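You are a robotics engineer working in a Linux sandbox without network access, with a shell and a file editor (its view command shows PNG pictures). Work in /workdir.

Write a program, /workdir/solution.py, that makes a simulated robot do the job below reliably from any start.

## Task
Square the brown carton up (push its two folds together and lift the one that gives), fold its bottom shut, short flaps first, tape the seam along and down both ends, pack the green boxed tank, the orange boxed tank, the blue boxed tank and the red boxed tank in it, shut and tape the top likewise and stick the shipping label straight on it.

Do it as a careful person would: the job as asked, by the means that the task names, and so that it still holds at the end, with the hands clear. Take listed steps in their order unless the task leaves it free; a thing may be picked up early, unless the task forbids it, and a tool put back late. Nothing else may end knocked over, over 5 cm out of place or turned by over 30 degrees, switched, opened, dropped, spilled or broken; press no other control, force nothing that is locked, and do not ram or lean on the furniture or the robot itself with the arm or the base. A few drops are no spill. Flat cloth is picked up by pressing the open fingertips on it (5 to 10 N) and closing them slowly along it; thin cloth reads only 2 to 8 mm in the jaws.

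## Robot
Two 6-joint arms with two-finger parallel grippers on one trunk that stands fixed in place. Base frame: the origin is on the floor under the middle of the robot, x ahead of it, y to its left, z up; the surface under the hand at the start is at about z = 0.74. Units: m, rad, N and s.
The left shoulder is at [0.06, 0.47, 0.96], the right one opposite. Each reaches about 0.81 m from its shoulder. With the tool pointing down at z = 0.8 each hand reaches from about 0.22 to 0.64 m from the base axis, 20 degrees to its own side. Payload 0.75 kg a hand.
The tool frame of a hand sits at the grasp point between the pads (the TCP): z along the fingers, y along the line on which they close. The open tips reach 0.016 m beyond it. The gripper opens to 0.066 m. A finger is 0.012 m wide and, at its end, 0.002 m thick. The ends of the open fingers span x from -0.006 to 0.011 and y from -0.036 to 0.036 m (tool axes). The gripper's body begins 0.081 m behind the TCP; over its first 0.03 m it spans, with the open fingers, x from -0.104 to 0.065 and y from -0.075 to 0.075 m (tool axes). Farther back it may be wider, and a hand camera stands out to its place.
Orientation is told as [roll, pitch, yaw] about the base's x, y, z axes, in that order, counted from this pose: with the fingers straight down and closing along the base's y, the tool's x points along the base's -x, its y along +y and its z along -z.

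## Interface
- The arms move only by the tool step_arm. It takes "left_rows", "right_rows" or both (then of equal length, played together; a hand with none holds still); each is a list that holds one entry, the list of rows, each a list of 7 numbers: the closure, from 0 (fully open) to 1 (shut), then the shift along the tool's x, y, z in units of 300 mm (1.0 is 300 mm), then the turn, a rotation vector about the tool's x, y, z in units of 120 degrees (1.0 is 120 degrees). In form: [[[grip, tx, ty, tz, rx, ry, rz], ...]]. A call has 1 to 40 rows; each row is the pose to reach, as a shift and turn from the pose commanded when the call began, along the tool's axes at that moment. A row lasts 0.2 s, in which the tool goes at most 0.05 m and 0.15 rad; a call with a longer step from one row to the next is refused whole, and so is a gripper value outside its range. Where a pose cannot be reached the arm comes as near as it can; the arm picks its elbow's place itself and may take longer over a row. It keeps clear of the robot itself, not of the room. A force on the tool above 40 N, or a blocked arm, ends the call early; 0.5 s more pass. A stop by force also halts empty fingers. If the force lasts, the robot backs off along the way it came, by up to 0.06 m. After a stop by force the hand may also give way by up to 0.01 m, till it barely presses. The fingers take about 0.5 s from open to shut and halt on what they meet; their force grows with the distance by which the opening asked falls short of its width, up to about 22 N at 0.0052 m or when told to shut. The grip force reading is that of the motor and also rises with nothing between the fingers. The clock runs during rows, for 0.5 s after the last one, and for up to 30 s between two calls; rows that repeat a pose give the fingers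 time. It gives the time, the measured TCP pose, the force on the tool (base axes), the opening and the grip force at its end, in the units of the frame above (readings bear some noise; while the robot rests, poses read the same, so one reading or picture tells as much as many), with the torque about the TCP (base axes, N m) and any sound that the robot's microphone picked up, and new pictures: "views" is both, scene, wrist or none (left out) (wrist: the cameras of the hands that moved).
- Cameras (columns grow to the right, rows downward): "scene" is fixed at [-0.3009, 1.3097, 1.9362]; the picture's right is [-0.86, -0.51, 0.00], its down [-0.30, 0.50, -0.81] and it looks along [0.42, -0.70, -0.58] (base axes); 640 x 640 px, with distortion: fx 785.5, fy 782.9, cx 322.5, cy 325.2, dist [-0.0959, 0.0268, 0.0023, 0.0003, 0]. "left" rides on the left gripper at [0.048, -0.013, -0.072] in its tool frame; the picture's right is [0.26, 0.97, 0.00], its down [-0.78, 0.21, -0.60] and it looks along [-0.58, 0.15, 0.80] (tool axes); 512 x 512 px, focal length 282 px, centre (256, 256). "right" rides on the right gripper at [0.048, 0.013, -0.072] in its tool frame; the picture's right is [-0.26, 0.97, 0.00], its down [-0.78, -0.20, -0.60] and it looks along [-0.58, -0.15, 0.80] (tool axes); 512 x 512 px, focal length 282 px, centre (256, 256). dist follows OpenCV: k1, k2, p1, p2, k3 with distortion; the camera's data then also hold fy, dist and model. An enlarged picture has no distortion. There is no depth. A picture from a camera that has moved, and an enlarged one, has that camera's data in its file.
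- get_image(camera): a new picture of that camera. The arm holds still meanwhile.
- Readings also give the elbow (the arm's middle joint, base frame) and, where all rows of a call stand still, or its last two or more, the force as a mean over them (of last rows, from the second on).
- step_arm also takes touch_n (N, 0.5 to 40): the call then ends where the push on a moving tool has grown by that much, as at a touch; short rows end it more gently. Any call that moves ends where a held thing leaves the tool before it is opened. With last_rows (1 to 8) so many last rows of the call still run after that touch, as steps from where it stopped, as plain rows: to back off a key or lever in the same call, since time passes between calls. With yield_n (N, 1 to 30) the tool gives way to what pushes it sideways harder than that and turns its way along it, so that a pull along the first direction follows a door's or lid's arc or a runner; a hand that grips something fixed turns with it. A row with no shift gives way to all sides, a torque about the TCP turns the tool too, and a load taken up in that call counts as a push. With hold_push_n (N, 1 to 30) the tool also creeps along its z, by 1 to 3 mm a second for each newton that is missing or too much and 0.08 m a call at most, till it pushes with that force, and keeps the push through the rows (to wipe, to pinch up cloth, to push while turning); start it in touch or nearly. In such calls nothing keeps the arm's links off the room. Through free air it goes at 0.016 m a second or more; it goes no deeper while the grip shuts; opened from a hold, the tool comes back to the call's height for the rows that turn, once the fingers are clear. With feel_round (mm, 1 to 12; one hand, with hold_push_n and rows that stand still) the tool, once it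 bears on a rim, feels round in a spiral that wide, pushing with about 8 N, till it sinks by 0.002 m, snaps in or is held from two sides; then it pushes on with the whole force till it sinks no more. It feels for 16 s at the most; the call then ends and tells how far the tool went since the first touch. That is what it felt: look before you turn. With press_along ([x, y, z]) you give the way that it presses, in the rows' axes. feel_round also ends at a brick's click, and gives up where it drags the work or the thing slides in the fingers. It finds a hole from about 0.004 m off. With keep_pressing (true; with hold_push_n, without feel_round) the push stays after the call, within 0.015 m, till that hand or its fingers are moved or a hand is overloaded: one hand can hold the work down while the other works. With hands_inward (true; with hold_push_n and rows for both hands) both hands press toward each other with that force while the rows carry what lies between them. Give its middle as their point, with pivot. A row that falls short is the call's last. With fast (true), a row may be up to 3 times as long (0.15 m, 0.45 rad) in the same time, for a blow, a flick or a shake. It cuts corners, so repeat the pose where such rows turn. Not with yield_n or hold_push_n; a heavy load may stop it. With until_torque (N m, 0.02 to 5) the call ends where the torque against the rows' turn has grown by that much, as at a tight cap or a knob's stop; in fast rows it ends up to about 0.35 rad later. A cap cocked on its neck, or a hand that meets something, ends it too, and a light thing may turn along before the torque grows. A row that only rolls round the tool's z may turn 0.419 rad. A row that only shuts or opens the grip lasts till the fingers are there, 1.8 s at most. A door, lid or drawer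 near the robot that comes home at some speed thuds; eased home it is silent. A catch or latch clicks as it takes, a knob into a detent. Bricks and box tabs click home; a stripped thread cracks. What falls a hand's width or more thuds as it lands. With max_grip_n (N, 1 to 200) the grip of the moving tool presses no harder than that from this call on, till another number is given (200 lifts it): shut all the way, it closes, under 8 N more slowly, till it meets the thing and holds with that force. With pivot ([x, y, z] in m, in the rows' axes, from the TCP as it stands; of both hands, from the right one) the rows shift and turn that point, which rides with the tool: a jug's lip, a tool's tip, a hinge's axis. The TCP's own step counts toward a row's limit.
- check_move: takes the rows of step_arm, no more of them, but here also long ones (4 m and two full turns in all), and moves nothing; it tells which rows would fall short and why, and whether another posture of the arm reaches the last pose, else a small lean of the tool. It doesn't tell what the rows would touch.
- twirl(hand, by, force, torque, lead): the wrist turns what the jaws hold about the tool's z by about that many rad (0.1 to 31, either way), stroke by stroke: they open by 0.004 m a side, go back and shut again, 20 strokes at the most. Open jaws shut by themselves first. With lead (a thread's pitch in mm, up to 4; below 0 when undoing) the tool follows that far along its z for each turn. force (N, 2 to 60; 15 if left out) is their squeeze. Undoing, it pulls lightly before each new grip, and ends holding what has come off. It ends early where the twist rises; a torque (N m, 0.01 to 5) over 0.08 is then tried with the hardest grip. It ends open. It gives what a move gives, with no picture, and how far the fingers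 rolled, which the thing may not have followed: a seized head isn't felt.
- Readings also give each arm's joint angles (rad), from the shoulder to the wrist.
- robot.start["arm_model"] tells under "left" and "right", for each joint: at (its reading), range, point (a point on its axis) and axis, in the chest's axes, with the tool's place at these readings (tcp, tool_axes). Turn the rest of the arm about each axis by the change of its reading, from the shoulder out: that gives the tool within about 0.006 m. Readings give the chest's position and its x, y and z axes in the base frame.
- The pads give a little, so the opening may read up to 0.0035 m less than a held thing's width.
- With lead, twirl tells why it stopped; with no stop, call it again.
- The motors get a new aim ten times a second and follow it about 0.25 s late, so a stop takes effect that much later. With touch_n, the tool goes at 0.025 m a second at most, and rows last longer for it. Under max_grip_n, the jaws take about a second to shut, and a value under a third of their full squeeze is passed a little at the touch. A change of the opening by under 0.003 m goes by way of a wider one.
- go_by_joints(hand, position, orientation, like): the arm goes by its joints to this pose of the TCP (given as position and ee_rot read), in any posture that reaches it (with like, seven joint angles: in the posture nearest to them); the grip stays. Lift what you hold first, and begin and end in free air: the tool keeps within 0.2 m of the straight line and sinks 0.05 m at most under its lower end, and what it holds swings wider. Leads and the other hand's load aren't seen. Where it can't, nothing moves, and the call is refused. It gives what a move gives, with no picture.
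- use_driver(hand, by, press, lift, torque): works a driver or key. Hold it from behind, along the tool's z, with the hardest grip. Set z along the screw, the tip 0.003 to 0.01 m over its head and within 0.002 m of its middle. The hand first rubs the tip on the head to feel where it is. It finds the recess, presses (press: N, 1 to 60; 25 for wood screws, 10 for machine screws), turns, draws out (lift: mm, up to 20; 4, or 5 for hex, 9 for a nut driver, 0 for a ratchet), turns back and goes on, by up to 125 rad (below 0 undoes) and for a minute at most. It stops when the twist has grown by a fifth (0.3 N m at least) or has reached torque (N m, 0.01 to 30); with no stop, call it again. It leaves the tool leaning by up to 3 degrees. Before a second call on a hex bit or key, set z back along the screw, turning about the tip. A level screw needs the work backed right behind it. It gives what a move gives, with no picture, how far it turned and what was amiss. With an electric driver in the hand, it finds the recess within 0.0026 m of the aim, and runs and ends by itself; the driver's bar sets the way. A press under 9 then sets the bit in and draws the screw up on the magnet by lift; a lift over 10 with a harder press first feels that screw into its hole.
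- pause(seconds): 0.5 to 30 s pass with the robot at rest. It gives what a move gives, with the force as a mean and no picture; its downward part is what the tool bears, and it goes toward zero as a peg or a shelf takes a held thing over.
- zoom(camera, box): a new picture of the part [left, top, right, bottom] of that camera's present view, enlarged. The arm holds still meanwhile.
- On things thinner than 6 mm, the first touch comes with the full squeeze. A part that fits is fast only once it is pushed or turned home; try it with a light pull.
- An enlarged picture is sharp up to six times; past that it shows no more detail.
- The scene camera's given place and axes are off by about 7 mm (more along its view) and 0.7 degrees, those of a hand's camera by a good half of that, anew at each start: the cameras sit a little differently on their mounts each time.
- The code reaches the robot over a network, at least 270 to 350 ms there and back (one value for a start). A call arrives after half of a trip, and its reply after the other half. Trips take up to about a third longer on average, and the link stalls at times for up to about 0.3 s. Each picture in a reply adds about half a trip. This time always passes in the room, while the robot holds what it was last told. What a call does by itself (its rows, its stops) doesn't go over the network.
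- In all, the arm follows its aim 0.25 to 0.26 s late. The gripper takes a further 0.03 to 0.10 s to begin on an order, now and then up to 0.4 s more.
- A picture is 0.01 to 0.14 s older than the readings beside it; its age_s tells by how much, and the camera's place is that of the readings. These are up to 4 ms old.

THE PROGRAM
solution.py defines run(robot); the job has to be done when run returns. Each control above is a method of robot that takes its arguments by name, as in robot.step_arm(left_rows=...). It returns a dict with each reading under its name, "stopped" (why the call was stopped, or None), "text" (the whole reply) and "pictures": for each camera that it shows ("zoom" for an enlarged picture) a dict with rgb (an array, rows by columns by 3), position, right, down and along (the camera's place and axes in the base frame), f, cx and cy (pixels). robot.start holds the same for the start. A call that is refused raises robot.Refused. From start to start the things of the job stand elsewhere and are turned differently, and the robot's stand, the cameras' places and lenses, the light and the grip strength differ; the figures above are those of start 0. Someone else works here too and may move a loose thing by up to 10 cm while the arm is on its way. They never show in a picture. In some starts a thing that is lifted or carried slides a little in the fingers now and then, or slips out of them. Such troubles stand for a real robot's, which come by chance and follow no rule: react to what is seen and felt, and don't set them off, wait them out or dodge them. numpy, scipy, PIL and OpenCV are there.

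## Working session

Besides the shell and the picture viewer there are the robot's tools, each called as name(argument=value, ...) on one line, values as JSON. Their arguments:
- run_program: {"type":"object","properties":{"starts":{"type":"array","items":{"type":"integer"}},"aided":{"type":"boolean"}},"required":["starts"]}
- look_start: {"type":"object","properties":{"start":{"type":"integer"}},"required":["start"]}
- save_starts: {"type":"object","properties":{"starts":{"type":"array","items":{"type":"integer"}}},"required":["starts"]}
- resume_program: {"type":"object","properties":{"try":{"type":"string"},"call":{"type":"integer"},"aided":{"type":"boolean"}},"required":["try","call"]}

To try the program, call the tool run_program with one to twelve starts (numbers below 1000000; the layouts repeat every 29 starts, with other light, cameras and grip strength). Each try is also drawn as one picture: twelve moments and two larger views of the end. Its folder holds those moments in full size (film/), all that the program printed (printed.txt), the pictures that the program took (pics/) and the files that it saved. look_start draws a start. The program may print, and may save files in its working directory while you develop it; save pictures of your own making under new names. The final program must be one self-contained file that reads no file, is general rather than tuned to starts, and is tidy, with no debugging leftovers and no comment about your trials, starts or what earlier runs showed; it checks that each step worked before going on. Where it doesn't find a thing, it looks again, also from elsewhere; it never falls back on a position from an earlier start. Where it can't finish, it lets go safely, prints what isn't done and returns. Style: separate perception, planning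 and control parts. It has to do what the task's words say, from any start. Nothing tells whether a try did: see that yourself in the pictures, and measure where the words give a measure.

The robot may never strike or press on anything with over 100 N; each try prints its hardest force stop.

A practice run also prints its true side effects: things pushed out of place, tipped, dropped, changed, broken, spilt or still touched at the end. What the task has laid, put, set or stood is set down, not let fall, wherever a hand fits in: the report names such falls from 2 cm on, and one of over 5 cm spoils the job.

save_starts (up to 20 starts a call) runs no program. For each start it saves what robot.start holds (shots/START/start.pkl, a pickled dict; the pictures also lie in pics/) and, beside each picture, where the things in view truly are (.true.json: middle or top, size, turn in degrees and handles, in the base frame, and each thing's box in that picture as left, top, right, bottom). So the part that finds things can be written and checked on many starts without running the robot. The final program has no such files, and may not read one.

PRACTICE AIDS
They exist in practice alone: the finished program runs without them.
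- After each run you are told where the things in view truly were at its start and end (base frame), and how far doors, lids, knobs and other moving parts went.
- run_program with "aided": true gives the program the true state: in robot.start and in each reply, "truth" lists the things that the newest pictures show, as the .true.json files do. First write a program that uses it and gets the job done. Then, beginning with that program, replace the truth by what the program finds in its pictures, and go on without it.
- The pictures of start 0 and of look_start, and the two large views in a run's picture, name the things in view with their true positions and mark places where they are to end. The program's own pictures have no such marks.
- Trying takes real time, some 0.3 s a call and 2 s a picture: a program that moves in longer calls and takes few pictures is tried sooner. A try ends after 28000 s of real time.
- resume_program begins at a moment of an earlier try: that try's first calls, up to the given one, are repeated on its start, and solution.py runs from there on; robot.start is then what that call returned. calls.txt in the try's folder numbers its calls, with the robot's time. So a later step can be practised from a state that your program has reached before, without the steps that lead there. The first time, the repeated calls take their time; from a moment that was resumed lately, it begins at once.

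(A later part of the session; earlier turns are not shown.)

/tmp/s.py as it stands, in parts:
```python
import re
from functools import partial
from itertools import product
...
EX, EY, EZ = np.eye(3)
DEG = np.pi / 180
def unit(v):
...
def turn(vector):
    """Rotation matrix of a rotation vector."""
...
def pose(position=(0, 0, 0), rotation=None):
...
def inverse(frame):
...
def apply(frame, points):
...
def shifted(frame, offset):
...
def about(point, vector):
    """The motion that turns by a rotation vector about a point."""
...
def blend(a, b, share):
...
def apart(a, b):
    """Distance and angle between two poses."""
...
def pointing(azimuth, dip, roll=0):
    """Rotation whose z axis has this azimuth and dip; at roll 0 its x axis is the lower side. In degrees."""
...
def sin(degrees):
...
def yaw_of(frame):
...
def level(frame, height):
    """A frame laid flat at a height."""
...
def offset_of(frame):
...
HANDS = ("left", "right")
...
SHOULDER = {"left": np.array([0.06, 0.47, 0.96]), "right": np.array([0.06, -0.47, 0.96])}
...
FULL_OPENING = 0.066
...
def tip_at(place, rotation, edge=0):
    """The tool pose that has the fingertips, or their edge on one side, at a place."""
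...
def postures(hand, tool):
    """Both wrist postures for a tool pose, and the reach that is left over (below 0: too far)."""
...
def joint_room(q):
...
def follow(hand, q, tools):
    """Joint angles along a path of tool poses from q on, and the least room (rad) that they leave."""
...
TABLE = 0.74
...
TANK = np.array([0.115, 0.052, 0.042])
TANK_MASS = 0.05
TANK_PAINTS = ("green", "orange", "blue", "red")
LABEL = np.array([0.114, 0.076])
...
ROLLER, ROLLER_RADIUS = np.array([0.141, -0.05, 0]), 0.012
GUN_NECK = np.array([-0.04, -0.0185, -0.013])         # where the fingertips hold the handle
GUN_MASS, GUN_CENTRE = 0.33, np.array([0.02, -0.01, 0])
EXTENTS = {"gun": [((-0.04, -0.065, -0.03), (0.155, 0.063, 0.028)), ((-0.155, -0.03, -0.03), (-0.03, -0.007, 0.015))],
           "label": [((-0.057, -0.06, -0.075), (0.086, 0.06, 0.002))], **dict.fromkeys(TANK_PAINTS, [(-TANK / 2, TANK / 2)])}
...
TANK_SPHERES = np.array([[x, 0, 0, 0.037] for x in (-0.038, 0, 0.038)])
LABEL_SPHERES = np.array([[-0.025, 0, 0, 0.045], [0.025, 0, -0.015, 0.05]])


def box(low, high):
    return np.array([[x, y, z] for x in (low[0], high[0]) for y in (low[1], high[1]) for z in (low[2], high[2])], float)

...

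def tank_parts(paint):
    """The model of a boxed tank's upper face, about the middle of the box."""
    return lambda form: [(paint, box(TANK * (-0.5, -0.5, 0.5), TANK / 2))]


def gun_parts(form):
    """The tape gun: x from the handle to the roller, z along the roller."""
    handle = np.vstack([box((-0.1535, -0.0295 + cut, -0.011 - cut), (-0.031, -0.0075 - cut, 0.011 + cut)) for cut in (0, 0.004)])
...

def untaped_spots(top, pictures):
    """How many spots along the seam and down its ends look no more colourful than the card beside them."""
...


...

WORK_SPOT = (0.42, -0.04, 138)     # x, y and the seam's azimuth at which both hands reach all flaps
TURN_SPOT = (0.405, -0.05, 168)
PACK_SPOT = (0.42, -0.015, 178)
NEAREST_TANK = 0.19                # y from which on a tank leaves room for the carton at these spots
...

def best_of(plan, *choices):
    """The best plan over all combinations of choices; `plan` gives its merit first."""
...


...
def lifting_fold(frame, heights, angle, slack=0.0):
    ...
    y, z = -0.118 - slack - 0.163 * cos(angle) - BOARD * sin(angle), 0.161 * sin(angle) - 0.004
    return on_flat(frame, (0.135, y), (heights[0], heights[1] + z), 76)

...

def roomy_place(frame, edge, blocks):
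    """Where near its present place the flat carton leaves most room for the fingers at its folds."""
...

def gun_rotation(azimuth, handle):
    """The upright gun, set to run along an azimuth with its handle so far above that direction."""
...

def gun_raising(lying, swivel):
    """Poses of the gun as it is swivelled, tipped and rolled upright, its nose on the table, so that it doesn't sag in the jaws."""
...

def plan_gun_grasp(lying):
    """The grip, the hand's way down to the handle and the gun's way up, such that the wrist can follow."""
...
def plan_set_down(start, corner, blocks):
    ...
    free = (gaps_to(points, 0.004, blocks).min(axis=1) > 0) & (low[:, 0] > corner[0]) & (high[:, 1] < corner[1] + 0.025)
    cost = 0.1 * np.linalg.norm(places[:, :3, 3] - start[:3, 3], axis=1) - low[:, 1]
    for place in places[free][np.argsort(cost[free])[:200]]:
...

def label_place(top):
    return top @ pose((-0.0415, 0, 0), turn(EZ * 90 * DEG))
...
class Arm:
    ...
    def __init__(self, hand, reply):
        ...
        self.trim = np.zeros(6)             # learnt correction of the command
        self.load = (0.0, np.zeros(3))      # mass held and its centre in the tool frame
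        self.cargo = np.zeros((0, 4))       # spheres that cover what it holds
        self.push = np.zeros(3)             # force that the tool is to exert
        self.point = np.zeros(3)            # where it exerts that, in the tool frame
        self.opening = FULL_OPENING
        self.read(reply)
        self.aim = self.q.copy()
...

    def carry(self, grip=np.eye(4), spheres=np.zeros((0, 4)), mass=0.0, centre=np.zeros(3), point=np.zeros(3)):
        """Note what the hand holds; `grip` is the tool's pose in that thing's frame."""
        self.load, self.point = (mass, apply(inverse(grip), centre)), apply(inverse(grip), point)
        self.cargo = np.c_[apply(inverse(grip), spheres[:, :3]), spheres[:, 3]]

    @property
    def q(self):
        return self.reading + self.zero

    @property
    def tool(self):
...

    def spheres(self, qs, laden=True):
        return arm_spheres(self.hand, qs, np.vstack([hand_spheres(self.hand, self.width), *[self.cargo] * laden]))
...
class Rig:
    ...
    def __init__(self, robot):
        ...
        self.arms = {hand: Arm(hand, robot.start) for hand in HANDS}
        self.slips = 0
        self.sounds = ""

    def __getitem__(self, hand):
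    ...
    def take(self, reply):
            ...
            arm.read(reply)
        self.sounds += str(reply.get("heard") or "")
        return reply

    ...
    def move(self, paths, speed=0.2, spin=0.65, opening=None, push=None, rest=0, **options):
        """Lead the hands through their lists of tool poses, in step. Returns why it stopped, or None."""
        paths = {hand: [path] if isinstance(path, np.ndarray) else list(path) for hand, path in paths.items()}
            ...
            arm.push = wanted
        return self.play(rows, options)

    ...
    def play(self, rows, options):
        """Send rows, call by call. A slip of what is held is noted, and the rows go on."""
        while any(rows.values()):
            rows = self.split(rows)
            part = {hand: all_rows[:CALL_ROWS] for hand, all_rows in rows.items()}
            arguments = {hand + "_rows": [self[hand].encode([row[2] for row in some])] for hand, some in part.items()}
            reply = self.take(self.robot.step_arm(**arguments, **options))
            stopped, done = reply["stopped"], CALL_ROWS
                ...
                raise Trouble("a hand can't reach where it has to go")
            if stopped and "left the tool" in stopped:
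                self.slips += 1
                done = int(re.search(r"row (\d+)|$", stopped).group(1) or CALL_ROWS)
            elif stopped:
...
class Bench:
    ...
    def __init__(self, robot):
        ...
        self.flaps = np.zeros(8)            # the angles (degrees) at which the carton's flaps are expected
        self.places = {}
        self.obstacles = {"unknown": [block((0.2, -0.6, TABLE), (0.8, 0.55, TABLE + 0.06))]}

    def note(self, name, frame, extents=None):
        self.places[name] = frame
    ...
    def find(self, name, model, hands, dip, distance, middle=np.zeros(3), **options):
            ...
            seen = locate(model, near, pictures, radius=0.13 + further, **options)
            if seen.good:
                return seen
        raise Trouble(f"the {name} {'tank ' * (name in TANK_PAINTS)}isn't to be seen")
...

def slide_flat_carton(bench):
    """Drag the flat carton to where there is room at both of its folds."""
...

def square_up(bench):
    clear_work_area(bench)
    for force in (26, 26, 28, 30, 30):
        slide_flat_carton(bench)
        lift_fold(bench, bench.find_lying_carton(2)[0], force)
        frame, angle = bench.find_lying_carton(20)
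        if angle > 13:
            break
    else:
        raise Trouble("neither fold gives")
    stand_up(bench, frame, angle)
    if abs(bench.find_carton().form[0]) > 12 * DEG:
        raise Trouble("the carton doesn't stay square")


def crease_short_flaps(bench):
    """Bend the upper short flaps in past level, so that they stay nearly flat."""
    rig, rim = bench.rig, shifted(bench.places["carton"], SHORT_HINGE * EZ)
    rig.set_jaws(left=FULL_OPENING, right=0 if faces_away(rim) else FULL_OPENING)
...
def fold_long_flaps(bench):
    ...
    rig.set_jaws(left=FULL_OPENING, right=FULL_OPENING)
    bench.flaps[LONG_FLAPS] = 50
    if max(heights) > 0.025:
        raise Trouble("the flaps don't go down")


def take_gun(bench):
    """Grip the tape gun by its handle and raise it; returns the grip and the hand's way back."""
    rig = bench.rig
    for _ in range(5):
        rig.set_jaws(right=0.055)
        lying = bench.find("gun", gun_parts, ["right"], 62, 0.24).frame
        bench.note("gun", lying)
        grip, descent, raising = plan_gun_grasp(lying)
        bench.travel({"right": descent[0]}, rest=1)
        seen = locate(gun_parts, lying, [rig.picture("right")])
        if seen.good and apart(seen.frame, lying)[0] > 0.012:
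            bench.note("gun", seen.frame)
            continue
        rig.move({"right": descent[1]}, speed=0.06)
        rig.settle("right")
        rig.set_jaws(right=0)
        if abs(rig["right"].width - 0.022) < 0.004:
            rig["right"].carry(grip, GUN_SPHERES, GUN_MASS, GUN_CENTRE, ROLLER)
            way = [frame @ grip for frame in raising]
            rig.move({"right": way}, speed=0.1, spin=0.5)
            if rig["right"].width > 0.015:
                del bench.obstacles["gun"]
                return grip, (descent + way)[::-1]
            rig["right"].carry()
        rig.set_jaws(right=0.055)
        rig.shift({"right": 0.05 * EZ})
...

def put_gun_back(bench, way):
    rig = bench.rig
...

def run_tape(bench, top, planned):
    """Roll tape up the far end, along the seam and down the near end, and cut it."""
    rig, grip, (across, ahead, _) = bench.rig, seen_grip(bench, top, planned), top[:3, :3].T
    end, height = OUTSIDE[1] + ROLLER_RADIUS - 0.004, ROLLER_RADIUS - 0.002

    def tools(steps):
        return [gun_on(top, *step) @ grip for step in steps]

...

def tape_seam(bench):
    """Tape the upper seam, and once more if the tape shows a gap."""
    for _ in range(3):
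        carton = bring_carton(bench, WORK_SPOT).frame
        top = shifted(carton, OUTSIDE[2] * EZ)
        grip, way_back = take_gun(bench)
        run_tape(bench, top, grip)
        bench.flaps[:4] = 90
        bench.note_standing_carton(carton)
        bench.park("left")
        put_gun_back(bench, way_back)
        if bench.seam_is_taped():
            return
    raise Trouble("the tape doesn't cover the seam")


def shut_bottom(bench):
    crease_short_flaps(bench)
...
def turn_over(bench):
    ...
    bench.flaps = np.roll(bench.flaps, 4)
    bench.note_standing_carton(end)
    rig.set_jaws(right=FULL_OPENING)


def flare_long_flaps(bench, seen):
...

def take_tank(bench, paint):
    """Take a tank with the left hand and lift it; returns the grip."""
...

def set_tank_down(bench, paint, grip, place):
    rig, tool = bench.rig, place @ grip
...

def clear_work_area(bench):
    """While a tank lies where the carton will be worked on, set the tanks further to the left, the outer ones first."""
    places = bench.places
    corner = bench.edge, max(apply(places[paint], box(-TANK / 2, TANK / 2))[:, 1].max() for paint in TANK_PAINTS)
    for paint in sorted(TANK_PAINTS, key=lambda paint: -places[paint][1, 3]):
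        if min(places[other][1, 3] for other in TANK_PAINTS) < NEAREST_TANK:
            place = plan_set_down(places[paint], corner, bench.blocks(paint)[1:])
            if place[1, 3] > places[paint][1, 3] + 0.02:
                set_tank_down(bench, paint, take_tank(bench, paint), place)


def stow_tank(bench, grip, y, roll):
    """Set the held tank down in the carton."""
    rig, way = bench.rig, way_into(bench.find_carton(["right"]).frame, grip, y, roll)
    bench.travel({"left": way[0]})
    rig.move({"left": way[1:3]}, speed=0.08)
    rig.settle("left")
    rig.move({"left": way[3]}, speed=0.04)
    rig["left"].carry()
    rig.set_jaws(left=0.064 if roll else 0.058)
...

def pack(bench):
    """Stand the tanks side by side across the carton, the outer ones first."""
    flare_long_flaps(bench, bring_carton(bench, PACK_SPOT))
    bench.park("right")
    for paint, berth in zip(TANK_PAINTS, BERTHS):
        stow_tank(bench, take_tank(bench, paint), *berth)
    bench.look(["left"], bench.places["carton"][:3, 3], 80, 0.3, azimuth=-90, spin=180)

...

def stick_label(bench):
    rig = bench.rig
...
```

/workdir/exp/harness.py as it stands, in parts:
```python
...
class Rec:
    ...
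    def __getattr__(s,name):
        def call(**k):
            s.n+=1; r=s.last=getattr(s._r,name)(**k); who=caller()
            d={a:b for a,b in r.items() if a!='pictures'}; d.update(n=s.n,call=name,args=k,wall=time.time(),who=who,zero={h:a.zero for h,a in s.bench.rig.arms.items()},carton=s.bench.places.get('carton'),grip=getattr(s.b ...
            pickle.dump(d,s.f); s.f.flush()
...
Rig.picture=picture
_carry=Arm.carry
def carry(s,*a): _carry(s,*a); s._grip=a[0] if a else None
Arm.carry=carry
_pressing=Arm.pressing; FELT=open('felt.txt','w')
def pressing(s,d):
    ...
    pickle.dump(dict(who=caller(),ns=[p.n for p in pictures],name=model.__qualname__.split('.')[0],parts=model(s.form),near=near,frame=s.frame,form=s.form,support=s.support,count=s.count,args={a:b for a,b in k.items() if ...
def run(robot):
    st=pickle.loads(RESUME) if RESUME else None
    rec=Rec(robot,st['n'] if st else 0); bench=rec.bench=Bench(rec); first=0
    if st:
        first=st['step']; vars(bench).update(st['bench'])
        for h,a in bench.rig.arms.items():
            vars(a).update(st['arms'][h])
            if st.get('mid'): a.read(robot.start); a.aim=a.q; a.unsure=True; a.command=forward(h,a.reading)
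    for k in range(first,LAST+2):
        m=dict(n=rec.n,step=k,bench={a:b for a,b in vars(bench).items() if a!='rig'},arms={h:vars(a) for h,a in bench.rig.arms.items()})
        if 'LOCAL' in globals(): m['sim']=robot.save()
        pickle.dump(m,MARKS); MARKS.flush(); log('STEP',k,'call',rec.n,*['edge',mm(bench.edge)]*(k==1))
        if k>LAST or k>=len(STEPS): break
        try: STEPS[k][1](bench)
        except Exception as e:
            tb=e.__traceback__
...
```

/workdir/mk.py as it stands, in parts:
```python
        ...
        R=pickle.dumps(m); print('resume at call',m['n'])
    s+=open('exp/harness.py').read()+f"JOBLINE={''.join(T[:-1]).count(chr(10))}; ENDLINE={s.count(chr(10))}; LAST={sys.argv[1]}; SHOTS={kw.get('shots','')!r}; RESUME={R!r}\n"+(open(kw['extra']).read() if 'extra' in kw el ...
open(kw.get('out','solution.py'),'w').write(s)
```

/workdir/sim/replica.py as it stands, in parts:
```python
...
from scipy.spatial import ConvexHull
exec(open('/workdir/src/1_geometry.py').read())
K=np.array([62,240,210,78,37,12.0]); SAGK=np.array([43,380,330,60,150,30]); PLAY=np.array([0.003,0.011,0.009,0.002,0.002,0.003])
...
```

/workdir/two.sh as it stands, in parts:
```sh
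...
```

```bash
cd /workdir && cp -r src old/src_059 && cat > /tmp/e9.py <<'E'
from ed import *
sub(1,'from functools','from contextlib import contextmanager, suppress\nfrom functools') if 'from functools' in open('src/1_geometry.py').read() else None
# ---- things
sub(2,'''LABEL_SPHERES = np.array([[-0.025, 0, 0, 0.045], [0.025, 0, -0.015, 0.05]])
''','''LABEL_SPHERES = np.array([[-0.025, 0, 0, 0.045], [0.025, 0, -0.015, 0.05]])
LOADS = {  # covering spheres, mass, centre of mass and working point of what a hand may hold
    None: (np.zeros((0, 4)), 0, 0 * EZ, 0 * EZ), "label": (LABEL_SPHERES, 0, 0 * EZ, 0 * EZ),
    "gun": (GUN_SPHERES, 0.33, np.array([0.02, -0.01, 0]), ROLLER), **dict.fromkeys(TANK_PAINTS, (TANK_SPHERES, 0.05, 0 * EZ, 0 * EZ))}
''')
sub(2,'TANK_MASS = 0.05\n','')
sub(2,'GUN_MASS, GUN_CENTRE = 0.33, np.array([0.02, -0.01, 0])\n','')
func(2,'tank_parts','''def tank_parts(paint):
    """The model of a boxed tank's upper face, about the middle of the box; a form makes it wider."""
    def parts(form):
        size = TANK + sum(form) * EY
        return [(paint, box(size * (-0.5, -0.5, 0.5), size / 2))]
    return parts
''')
# ---- perception
sub(3,'''def untaped_spots(''','''def shows_inside(paint, carton, pictures):
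    """Whether a tank's paint is seen on the floor of the open carton."""
    floor = apply(carton, np.array([(x, y, 0) for x in np.linspace(-0.06, 0.06, 13) for y in np.linspace(-0.11, 0.11, 23)]))
    return any(sample(picture.paint(paint), picture.project(floor)).mean() > 0.06 for picture in pictures)


def untaped_spots(''')
# ---- plans
sub(5,'''WORK_SPOT = (0.42, -0.04, 138)     # x, y and the seam's azimuth at which both hands reach all flaps
TURN_SPOT = (0.405, -0.05, 168)
''','''TURN_SPOT = (0.405, -0.05, 168)    # the carton's x and y, and its seam's azimuth
''')
sub(5,'''def best_of(''','''def work_spot(edge, gun):
    """Where both hands reach all flaps, with the carton well on the table and clear of the lying gun."""
    return np.clip(edge + 0.08, 0.408, 0.423), np.clip(gun[1, 3] + 0.232, -0.065, -0.03), 137


def best_of(''')
func(5,'roomy_place','''def squaring_room():
    """Points on the rim of the flat carton, and on the fingers that open it."""
    rim = [(x, y, 0.003) for x in np.linspace(-0.13, 0.13, 9) for y in (0.128, 0.05, -0.288)]
    tools = [*on_flat(np.eye(4), AT_FOLDS, (0, 0)).values()]
    tools += [lying_cradles(pose(x * EX), 25, (0.003, 0))["left"] for x in (0.005, 0.02)]
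    fingers = [apply(tool, corners[8::3]) for tool in tools
               for length in (0, 0.02, 0.04, 0.055) for _, corners in finger_parts(FULL_OPENING, length)]
    return np.array(rim), np.vstack(fingers)


def roomy_place(frame, edge, blocks):
    """Where near its present place the flat carton leaves most room for the fingers at its folds."""
    options = np.array([(x, frame[1, 3] + y, yaw) for x in np.arange(max(edge + 0.09, 0.4), 0.49, 0.01)
                        for y in np.arange(-0.08, 0.141, 0.005) for yaw in (-0.1, -0.05, 0, 0.05, 0.1)])
    places = [pose((x, y, TABLE), turn(yaw * EZ)) for x, y, yaw in options]

    def lack(points):
        gaps = gaps_to(np.vstack([apply(place, points) for place in places])[:, None], 0, blocks).min(axis=1)
        return np.maximum(0.012 - gaps, 0).reshape(len(places), -1)

    rim, fingers = map(lack, squaring_room())
    off_middle = np.abs(options - (0.44, np.clip(frame[1, 3], 0.02, 0.08), 0))
    return places[np.argmin(8 * rim.max(axis=1) + 0.1 * (rim.sum(axis=1) + fingers.sum(axis=1)) + off_middle @ (0.05, 0.03, 0.04))]


def in_the_way(tank, flat):
    """Whether a tank lies too near where the flat carton is opened or the standing one is worked on."""
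    fingers = apply(flat, squaring_room()[1])
    return tank[1, 3] < NEAREST_TANK or gaps_to(fingers[None], 0, [block(-TANK / 2, TANK / 2, tank)]).min() < 0.004
''')
sub(5,'''def gun_raising(''','''def within_reach(gun, grip, way):
    """The right hand's pose for a pose of the gun, which is swung this way round its roller if the arm is too short."""
    for swing in range(12):
        tool = about(apply(gun, ROLLER), way * swing * DEG * EZ) @ gun @ grip
        (q, _), spare = postures("right", tool)
        if spare > 0.014 and joint_room(q) > 0.09:
            break
    return tool


def gun_raising(''')
func(5,'plan_gun_grasp','''def plan_gun_grasp(lying, dips=(59, 56, 52)):
    """The grip's dip and the hand's way down to the handle and up with the gun, such that the wrist can follow."""
    def plan(dip, cant, skew, swivel):
        tool = lying @ about(GUN_NECK * (1, 1, 0), np.array([cant, 0, skew]) * DEG) @ gun_grip(dip)
        way = [shifted(tool, 0.055 * EZ), tool] + [frame @ gun_grip(dip) for frame in gun_raising(lying, skew + swivel)]
        return min(comfort("right", way), 0.1) - np.abs([dip - 59, cant, skew, swivel]) @ (0.008, 0.004, 0.003, 0.0005), dip, way
    return best_of(plan, dips, (0, -4, 4), (0, -6, -12, -18), (0, -12))
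''')
sub(5,'''def gun_rotation(''','''def gun_grip(dip):
    return tip_at(GUN_NECK, pointing(0, dip, 180))


def gun_rotation(''')
sub(5,'''def label_place(''','''def drooping(label):
    """The pose that a label takes when it is held by its end."""
    return label @ about(-0.05 * EX, 13 * DEG * EY)


def label_place(''')
# ---- control
sub(6,'''        self.load = (0.0, np.zeros(3))      # mass held and its centre in the tool frame
        self.cargo = np.zeros((0, 4))       # spheres that cover what it holds
        self.push = np.zeros(3)             # force that the tool is to exert
        self.point = np.zeros(3)            # where it exerts that, in the tool frame
        self.opening = FULL_OPENING
''','''        self.push = np.zeros(3)             # force that the tool is to exert
        self.opening = FULL_OPENING
        self.carry(None)
''')
sub(6,'''    def carry(self, grip=np.eye(4), spheres=np.zeros((0, 4)), mass=0.0, centre=np.zeros(3), point=np.zeros(3)):
        """Note what the hand holds; `grip` is the tool's pose in that thing's frame."""
''','''    def carry(self, name, grip=np.eye(4)):
        """Note what the hand holds; `grip` is the tool's pose in that thing's frame."""
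        spheres, mass, centre, point = LOADS[name]
        self.held, self.grip = name, grip
''')
sub(6,'''    def spheres(self''','''    @property
    def has_lost_load(self):
        return self.load[0] > 0 and self.width < 0.012

    def spheres(self''')
sub(6,'''        self.slips = 0
        self.sounds = ""
''','')
sub(6,'''        self.sounds += str(reply.get("heard") or "")
''','')
sub(6,'''"""Send rows, call by call. A slip of what is held is noted, and the rows go on."""''','''"""Send rows, call by call; they go on after a stop for a slip if the hands still have their loads."""''')
sub(6,'''            if stopped and "left the tool" in stopped:
                self.slips += 1
''','''            if any(arm.has_lost_load for arm in self.arms.values()):
                raise Trouble("a hand has lost what it held")
            if stopped and "left the tool" in stopped:
''')
sub(6,'''rows.items()}
        return None
''','''rows.items()}
''')
sub(6,' Returns why it stopped, or None.','')
sub(6,'return self.play(rows, options)','self.play(rows, options)')
# ---- job
sub(7,'''    def note(self,''','''    @property
    def work_spot(self):
        return work_spot(self.edge, self.places["gun"])

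    def note(self,''')
sub(7,'WORK_SPOT','bench.work_spot',0)
sub(7,'''        self.places = {}
''','''        self.places = {}
        self.gun_home = self.gun_dip = None  # where the tape gun belongs, and how it is gripped
''')
sub(7,'''def slide_flat_carton(''','''def let_go(bench):
    """Back both hands off and put down what they hold; what has slipped out is expected below the hand."""
    rig = bench.rig
    for arm in rig.arms.values():
        if arm.has_lost_load:
            bench.note(arm.held, level(arm.tool @ inverse(arm.grip), bench.places[arm.held][2, 3]))
            arm.carry(None)
    for hand, arm in rig.arms.items():
        for offset in (0.05 * EZ - 0.02 * arm.goal[:3, 2], 0.04 * unit(SHOULDER[hand] + 0.5 * EZ - arm.tip)):
            with suppress(Trouble):
                rig.shift({hand: offset}, speed=0.05, push=NO_PUSH)
                break
    if rig["right"].held == "gun":
        put_gun_back(bench)
    if rig["left"].held:
        set_tank_down(bench, bench.places[rig["left"].held])
    rig["right"].carry(None)
    rig.set_jaws(left=FULL_OPENING, right=FULL_OPENING)


@contextmanager
def recovering(bench):
    """If there is trouble, free the hands for another try."""
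    try:
        yield
    except Trouble as trouble:
        print(f"Setback: {trouble}.")
        let_go(bench)


def slide_flat_carton(''')
func(7,'slide_flat_carton','''def slide_flat_carton(bench, angle):
    """Press the lying carton flat and drag it to where there is room at both of its folds."""
    rig, start = bench.rig, bench.places["carton"]
    end = roomy_place(start, bench.edge, bench.blocks("carton")[1:])
    if angle < 8 and np.all(np.less(apart(start, end), (0.008, 0.04))):
        return
    ys, tops = (0.07, -0.2), np.array([0.007, 0.009])
    bench.travel(on_flat(start, ys, tops + 0.03 + SHORT * sin(angle)))
    rig.move(on_flat(start, ys, tops), speed=0.03)
    rig.push({hand: -5 * EZ for hand in HANDS})
    rig.move(paths([on_flat(blend(start, end, share), ys, tops) for share in (0.5, 1)]), speed=0.04, spin=0.2)
    rig.move(on_flat(end, ys, tops + 0.04), speed=0.06, push=NO_PUSH)
    bench.note_carton(end, flat_parts(()))
''')
sub(5,'''    return on_flat(frame, (0.135, y), (heights[0], heights[1] + z), 76)''','''    off_table = np.interp(angle, (15, 55), (0.0005, 0.005))
    return on_flat(frame, (0.135, y), (heights[0] + off_table, heights[1] + z), 76)''')
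func(7,'square_up','''def square_up(bench):
    clear_work_area(bench)
    angle = 0
    for force in (26, 26, 28, 30, 30):
        with recovering(bench):
            slide_flat_carton(bench, angle)
            lift_fold(bench, bench.find_lying_carton(2)[0], force)
        frame, angle = bench.find_lying_carton(20)
        if angle > 13:
            with recovering(bench):
                stand_up(bench, frame, angle)
                if abs(bench.find_carton().form[0]) < 12 * DEG:
                    return
            bench.places["carton"] = frame
            angle = bench.find_lying_carton(25)[1]
    raise Trouble("the carton can't be squared up")
''')
func(7,'take_gun','''def take_gun(bench):
    """Grip the tape gun by its handle and raise it."""
    rig, expected = bench.rig, bench.places["gun"]
    rig.set_jaws(right=0.055)
    for _ in range(4):
        lying = bench.find("gun", gun_parts, ["right"], 62, 0.24, swing=1.2).frame
        bench.note("gun", lying)
        bench.gun_dip, way = plan_gun_grasp(lying)
        bench.travel({"right": way[0]}, rest=1)
        seen = locate(gun_parts, lying, [rig.picture("right")])
        if not seen.good or apart(seen.frame, lying)[0] < 0.012:
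            break
        bench.note("gun", seen.frame)
    if bench.gun_home is None:
        bench.gun_home = blend(expected, lying, 0.5)
    rig.move({"right": way[1]}, speed=0.06)
    rig.settle("right")
    rig.set_jaws(right=0)
    if abs(rig["right"].width - 0.022) > 0.004:
        rig.set_jaws(right=0.055)
        raise Trouble("the jaws have missed the tape gun's handle")
    rig["right"].carry("gun", gun_grip(bench.gun_dip))
    del bench.obstacles["gun"]
    rig.move({"right": way[2:]}, speed=0.1, spin=0.5)
''')
func(7,'put_gun_back','''def put_gun_back(bench):
    rig, way = bench.rig, plan_gun_grasp(bench.gun_home, [bench.gun_dip])[1][::-1]
    bench.park("left")
    bench.travel({"right": way[0]})
    rig.move({"right": way[:-1]}, speed=0.08, spin=0.5)
    rig["right"].carry(None)
    rig.move({"right": way[-2]})
    rig.set_jaws(right=0.045)
    rig.move({"right": way[-1]})
    bench.note("gun", bench.gun_home)
    rig.set_jaws(right=FULL_OPENING)
''')
sub(7,'''        if seen.good:
            return pose(GUN_NECK)''','''        if seen.support > 0.45 and seen.count > 30:
            return pose(GUN_NECK)''')
sub(7,'''def run_tape(bench, top, planned):
    """Roll tape up the far end, along the seam and down the near end, and cut it."""
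    rig, grip, (across, ahead, _) = bench.rig, seen_grip(bench, top, planned), top[:3, :3].T
''','''def run_tape(bench, top):
    """Roll tape up the far end, along the seam and down the near end, and cut it."""
    rig, planned, (across, ahead, _) = bench.rig, bench.rig["right"].grip, top[:3, :3].T
    grip = seen_grip(bench, top, planned)
''')
sub(7,'[gun_on(top, *step) @ grip for step in steps]','[within_reach(shifted(gun_on(top, *step), 0.003 * across), grip, np.sign(step[0])) for step in steps]')
func(7,'tape_seam','''def tape_seam(bench):
    """Tape the upper seam, and once more if the tape shows a gap."""
    for _ in range(4):
        carton = bring_carton(bench, bench.work_spot).frame
        with recovering(bench):
            take_gun(bench)
            run_tape(bench, shifted(carton, OUTSIDE[2] * EZ))
            bench.flaps[:4] = 90
            bench.note_standing_carton(carton)
            put_gun_back(bench)
            if bench.seam_is_taped():
                return
    raise Trouble("the tape doesn't cover the seam")
''')
func(7,'shut_bottom','''def shut_flaps(bench):
    crease_short_flaps(bench)
    with recovering(bench):
        return fold_long_flaps(bench)
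    return fold_long_flaps(bench)
''')
sub(7,'shut_bottom','shut_flaps')
sub(7,'''    crease_short_flaps(bench)
    fold_long_flaps(bench)
''','''    shut_flaps(bench)
''')
sub(7,'''    bench.flaps[LONG_FLAPS] = 50
    if max(heights) > 0.025:
        raise Trouble("the flaps don't go down")
''','''    if not all(-0.008 < height < 0.025 for height in heights):
        raise Trouble("the flaps don't go down")
    bench.flaps[LONG_FLAPS] = 50
''')
sub(7,'''    bench.note_standing_carton(end)
    rig.set_jaws(right=FULL_OPENING)
''','''    bench.note_standing_carton(end)
    rig.set_jaws(right=FULL_OPENING)
    bench.find_carton()
''')
func(7,'take_tank','''def take_tank(bench, paint, tumbled=False):
    """Take a tank with the left hand and lift it; one that has tumbled may lie on its side."""
    rig, options = bench.rig, {"swing": 1.47, "form": [0], "unsure": [0.006 * tumbled]}
    rig.set_jaws(left=FULL_OPENING)
    for _ in range(6):
        tool, grip = plan_tank_grasp(bench.places[paint], bench.blocks(paint)[1:])
        bench.travel({"left": shifted(tool, 0.07 * EZ)}, rest=1)
        seen = locate(tank_parts(paint), bench.places[paint], [rig.picture("left")], **options)
        seen = seen if seen.good else bench.find(paint, tank_parts(paint), ["left"], 52, 0.28, **options)
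        tool = seen.frame @ inverse(bench.places[paint]) @ tool
        moved = np.any(np.greater(apart(seen.frame, bench.places[paint]), (0.012, 0.1)))
        bench.note(paint, seen.frame)
        if not moved:
            break
    rig.move({"left": shifted(tool, 0.025 * EZ)}, speed=0.08)
    rig.settle("left")
    rig.move({"left": tool}, speed=0.04)
    rig.set_jaws(left=0)
    rig["left"].carry(paint, grip)
    bench.places[paint] = level(tool @ inverse(grip), TABLE + TANK[2] / 2)
    del bench.obstacles[paint]
    rig.shift({"left": 0.06 * EZ}, speed=0.08)
''')
func(7,'set_tank_down','''def set_tank_down(bench, place):
    rig, paint, tool = bench.rig, bench.rig["left"].held, place @ bench.rig["left"].grip
    bench.travel({"left": shifted(tool, 0.06 * EZ)})
    rig.settle("left")
    rig.move({"left": tool}, speed=0.05)
    rig["left"].carry(None)
    rig.set_jaws(left=FULL_OPENING)
    rig.shift({"left": 0.06 * EZ}, speed=0.1)
    bench.note(paint, place)
''')
func(7,'clear_work_area','''def clear_work_area(bench):
    """Set tanks that are in the way further to the left; if that isn't enough, all of them, the outer ones first."""
    places = bench.places
    corner = bench.edge, max(apply(places[paint], box(-TANK / 2, TANK / 2))[:, 1].max() for paint in TANK_PAINTS)
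    flat = roomy_place(places["carton"], bench.edge, bench.blocks("carton")[1:])

    def further(paint):
        return plan_set_down(places[paint], corner, bench.blocks(paint)[1:])

    chosen = [paint for paint in TANK_PAINTS if in_the_way(places[paint], flat)]
    if any(further(paint)[1, 3] < NEAREST_TANK for paint in chosen):
        chosen = TANK_PAINTS
    for paint in sorted(chosen, key=lambda paint: -places[paint][1, 3]):
        place = further(paint)
        if place is not places[paint]:
            with recovering(bench):
                take_tank(bench, paint)
                set_tank_down(bench, place)
''')
sub(5,'''    cost = 0.1 * np.linalg.norm(places''','''    free &= low[:, 1] > (footprint @ start.T)[:, 1].min() + 0.008
    cost = 0.1 * np.linalg.norm(places''')
func(7,'stow_tank','''def stow_tank(bench, y, roll):
    """Set the held tank down in the carton, or on what it meets there."""
    rig, arm = bench.rig, bench.rig["left"]
    way = way_into(bench.find_carton(["right"]).frame, arm.grip, y, roll)
    bench.travel({"left": way[0]})
    rig.move({"left": way[1:3]}, speed=0.08)
    if apart(arm.tool, arm.goal)[0] > 0.015:
        raise Trouble("the tank doesn't go into the carton")
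    rig.settle("left")
    for share in (0.4, 0.7, 1):
        rig.move({"left": blend(way[2], way[3], share)}, speed=0.04)
        if arm.tool[2, 3] > arm.goal[2, 3] + 0.009:
            break
    arm.carry(None)
    rig.set_jaws(left=0.064 if roll else 0.058)
    rig.move({"left": way[2]}, speed=0.05)
    rig.move({"left": way[1::-1]}, speed=0.12)


def pack_tank(bench, paint, berth):
    """Get a tank into the carton; after a setback, look for it there and then on the table."""
    for tumbled in (False, True, True, True):
        with recovering(bench):
            take_tank(bench, paint, tumbled)
            stow_tank(bench, *berth)
            return
        carton = bench.find_carton(["right"]).frame
        if shows_inside(paint, carton, bench.look(["left"], carton[:3, 3], 80, 0.3, azimuth=-90, spin=180)):
            return
        bench.note(paint, bench.find(paint, tank_parts(paint), ["left"], 55, 0.34, swing=1.47, form=[0], unsure=[0.006]).frame)
    raise Trouble(f"the {paint} tank can't be packed")
''')
func(7,'pack','''def pack(bench):
    """Stand the tanks side by side across the carton, the outer ones first."""
    flare_long_flaps(bench, bring_carton(bench, PACK_SPOT))
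    bench.park("right")
    for paint, berth in zip(TANK_PAINTS, BERTHS):
        pack_tank(bench, paint, berth)
''')
func(7,'stick_label','''def take_label(bench, place):
    """Pinch the label's free end and peel it off its feeder; returns the hand's swing."""
    rig = bench.rig
    for _ in range(3):
        label = bench.find("label", label_parts, ["right"], 60, 0.18, context=feeder_parts).frame
        bench.note("label", label)
        swing, pitch = plan_pinch(label, place, bench.blocks("label", "carton"))
        bench.travel({"right": pinch(label, -0.075, 0, pitch, swing)}, opening={"right": 0.016})
        rig.settle("right")
        seen = locate(label_parts, label, [rig.picture("right")], radius=0.03)
        if seen.support > 0.5 and apart(seen.frame, label)[0] < 0.02:
            break
        rig.set_jaws(right=0.04)
    rig.move({"right": pinch(label, -0.045, 0, pitch, swing)}, speed=0.03)
    rig.settle("right")
    rig.set_jaws(right=0)
    rig.move({"right": [pinch(label, x, z, pitch, swing) for x, z in ((-0.05, 0.02), (-0.06, 0.06), (-0.07, 0.14))]}, speed=0.05)
    rig["right"].carry("label", pinch(np.eye(4), -0.045, 0, 0, swing))
    return swing


def aim_label(bench, top, swing):
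    """Show the held label to the left camera; returns the place to aim at, allowing for how it has turned in the jaws."""
    rig, place = bench.rig, label_place(top)
    bench.travel({"right": pinch(place, -0.03, 0.09, 15, swing)})
    rig.settle("right")
    pictures = bench.look(["left"], apply(place, (0.01, 0, 0.07)), 58, 0.24, azimuth=yaw_of(top) / DEG - 90)
    expected = drooping(rig["right"].tool @ inverse(rig["right"].grip))
    seen = fit(label_parts, expected, np.zeros(0), [0.004, 0.008, 0.002, 0.02, 0.05, 0.15], pictures, (28, 20, 14, 9, 5, 3, 2))
    if seen.count < 10:
        raise Trouble("the label isn't in the fingers")
    _, aside, _, _, _, yaw = offset_of(inverse(expected) @ seen.frame) * seen.good
    return place @ inverse(pose(aside * EY, turn(yaw * EZ)))


def lay_label(bench, top, aim, swing):
    """Lay the label on, far end first, and pat it down while the right hand draws out from under it."""
    rig = bench.rig
    rig.move({"right": [pinch(aim, *step, swing) for step in ((-0.03, 0.085, 15), (-0.032, 0.05, 15), (-0.044, 0.025, 20), (-0.048, 0.007, 28))]},
             speed=0.03)
    rig["right"].carry(None)

    def over(y, z):
        return holding_down(top, LABEL_PLACE[0], LABEL_PLACE[1] + y, z, 52)

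    bench.travel({"left": over(0.04, 0.03)}, opening={"left": 0.04})
    for y in (0.045, 0.015, -0.01, -0.03, -0.048):
        rig.move({"left": [over(y, 0.012), over(y, 0)]}, speed=0.04)
        rig.push({"left": -8 * EZ})
        if y == 0.015:
            rig.set_jaws(right=0.006)
            rig.move({"right": pinch(aim, -0.08, 0.009, 28, swing)}, speed=0.02)
            rig.move({"right": pinch(aim, -0.14, 0.06, 28, swing)})
        rig.shift({"left": 0.015 * EZ}, push=NO_PUSH)
    rig.move({"left": over(0, 0.05)})
    rig.set_jaws(left=FULL_OPENING, right=FULL_OPENING)


def stick_label(bench):
    for _ in range(3):
        top = shifted(bring_carton(bench, bench.work_spot).frame, OUTSIDE[2] * EZ)
        with recovering(bench):
            swing = take_label(bench, label_place(top))
            lay_label(bench, top, aim_label(bench, top, swing), swing)
            break
    place = bench.places["label"] = label_place(shifted(bench.find_carton().frame, OUTSIDE[2] * EZ))
    if apart(bench.find("label", label_parts, HANDS, 60, 0.3).frame, place)[1] > 10 * DEG:
        raise Trouble("the label isn't straight")
''')
func(7,'run','''def run(robot):
    bench = Bench(robot)
    for done, (_, step) in enumerate(STEPS):
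        try:
            step(bench)
        except (Trouble, robot.Refused) as trouble:
            print(f"Stopped: {trouble}. Not done: {', '.join(name for name, _ in STEPS[done:])}.")
            with suppress(Trouble, robot.Refused):
                let_go(bench)
            break
    else:
        print("The carton is packed, taped and labelled.")
    with suppress(Trouble, robot.Refused):
        bench.park(*HANDS)
''')
# harness
sub('exp/harness.py','''_carry=Arm.carry
def carry(s,*a): _carry(s,*a); s._grip=a[0] if a else None
Arm.carry=carry
''','''_let_go=let_go
def let_go(b): e=sys.exc_info()[1]; log('SETBACK',b.rig.robot.n,str(e)[:70],*[f'{f.name}:{f.lineno-JOBLINE}' for f in traceback.extract_tb(e.__traceback__) if JOBLINE<f.lineno<ENDLINE][1:]); _let_go(b)
''')
sub('exp/harness.py',"getattr(s.bench.rig['right'],'_grip',None)","s.bench.rig['right'].grip")
E
PYTHONPATH=. python3 /tmp/e9.py; head -14 src/1_geometry.py; ./mk.py 8 out=/tmp/s.py; python3 -m pyflakes /tmp/s.py 2>&1 | head; time ./two.sh 18 8 q=60 | sed 's/seen [0-9]*s \[[^|]*| //g'
```

```text
import re
from contextlib import contextmanager, suppress
from functools import partial
from itertools import product

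import cv2
import numpy as np
from scipy.optimize import least_squares
from scipy.spatial.distance import cdist
from scipy.spatial.transform import Rotation

# ======================================================================
# Geometry
# ======================================================================
python3.13: No module named pyflakes
STEP 0 call 0 0s | STEP 1 call 4 edge 245 9s | STEP 2 call 81 171s | STEP 3 call 128 284s | STEP 4 call 179 417s | STEP 5 call 203 476s | STEP 6 call 278 625s | STEP 7 call 321 731s | STEP 8 call 372 862s | FAIL 409 Trouble("the label isn't straight") stick_label:649 942s
TIGHT 245l.q2=6 406r.s=11 629l.far=18 629l.q2=7 630l.far=19 630l.q2=7 635l.far=17 635l.q2=7
CONTACTS left.finger0~tank.orange@16.9-561.4 left.finger1~tank.orange@16.9-620.6 left.finger0~tank.red@34.9-619.4 left.finger1~tank.red@34.9-619.4 left.finger0~tank.green@53.3-590.6 left.finger1~tank.green@53.3-529.8 left.finger0~tank.blue@68.1-620.5 left.finger1~tank.blue@68.1-589.5 left.finger1~table@112.5-114.1 right.finger1~table@112.6-114.1 left.finger0~table@142.1-143.8 carton.front-bottom~right.cam@243.1-250.8 carton~gun.roller@328.1-823.2 carton~gun.plate2@334.5-781.6 carton~gun.roll@379.5-827.9 carton~tank.green@529.0-941.7 carton~tank.orange@561.4-941.7 carton~tank.blue@588.7-941.7 tank.orange~tank.red@615.9-616.3 carton~tank.red@618.8-941.7 carton.front-top~right.bracket@635.7-643.9 carton.back-top~left.bracket@635.7-644.0
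MOVED carton 80 gun 6 green 304 orange 273 blue 221 red 309
sim 942s wall 138s
======
STEP 0 call 0 0s | STEP 1 call 4 edge 345 9s | STEP 2 call 41 99s | STEP 3 call 88 212s | STEP 4 call 141 345s | STEP 5 call 165 405s | STEP 6 call 238 555s | STEP 7 call 281 661s | STEP 8 call 334 794s | FAIL 370 Trouble("the label isn't straight") stick_label:649 872s
TIGHT 341r.q6=7 356r.q6=6 363r.q6=6 367r.q6=8 369r.q6=8 245l.q2=2 68l.q2=6 348r.q6=7 406r.s=11 629l.far=14 629l.q2=5 630l.far=16 630l.q2=5 635l.far=13 635l.q2=5
CONTACTS left.finger1~table@40.1-41.7 right.finger1~table@40.2-41.7 left.finger0~table@69.7-71.3 carton.front-bottom~right.cam@170.3-178.9 carton~gun.roller@258.5-755.6 carton~gun.plate2@264.7-757.6 carton~gun.roll@309.3-760.6 left.finger0~tank.green@441.4-518.5 left.finger1~tank.green@441.4-458.2 carton~tank.green@457.3-872.1 left.finger0~tank.orange@471.1-485.7 left.finger1~tank.orange@471.2-549.5 carton~tank.orange@484.8-872.1 left.finger0~tank.blue@502.7-550.9 left.finger1~tank.blue@502.7-517.4 carton~tank.blue@516.6-872.1 left.finger0~tank.red@533.2-551.4 left.finger1~tank.red@533.2-549.7 tank.orange~tank.red@546.2-547.3 tank.blue~tank.red@549.0-872.1 carton~tank.red@549.8-872.1 carton.back-top~left.bracket@566.0-574.4 carton.front-top~right.bracket@566.0-574.2
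MOVED carton 164 gun 5 green 369 orange 387 blue 355 red 437
sim 872s wall 139s
real	2m20.122s
user	4m35.523s
sys	0m1.020s
```

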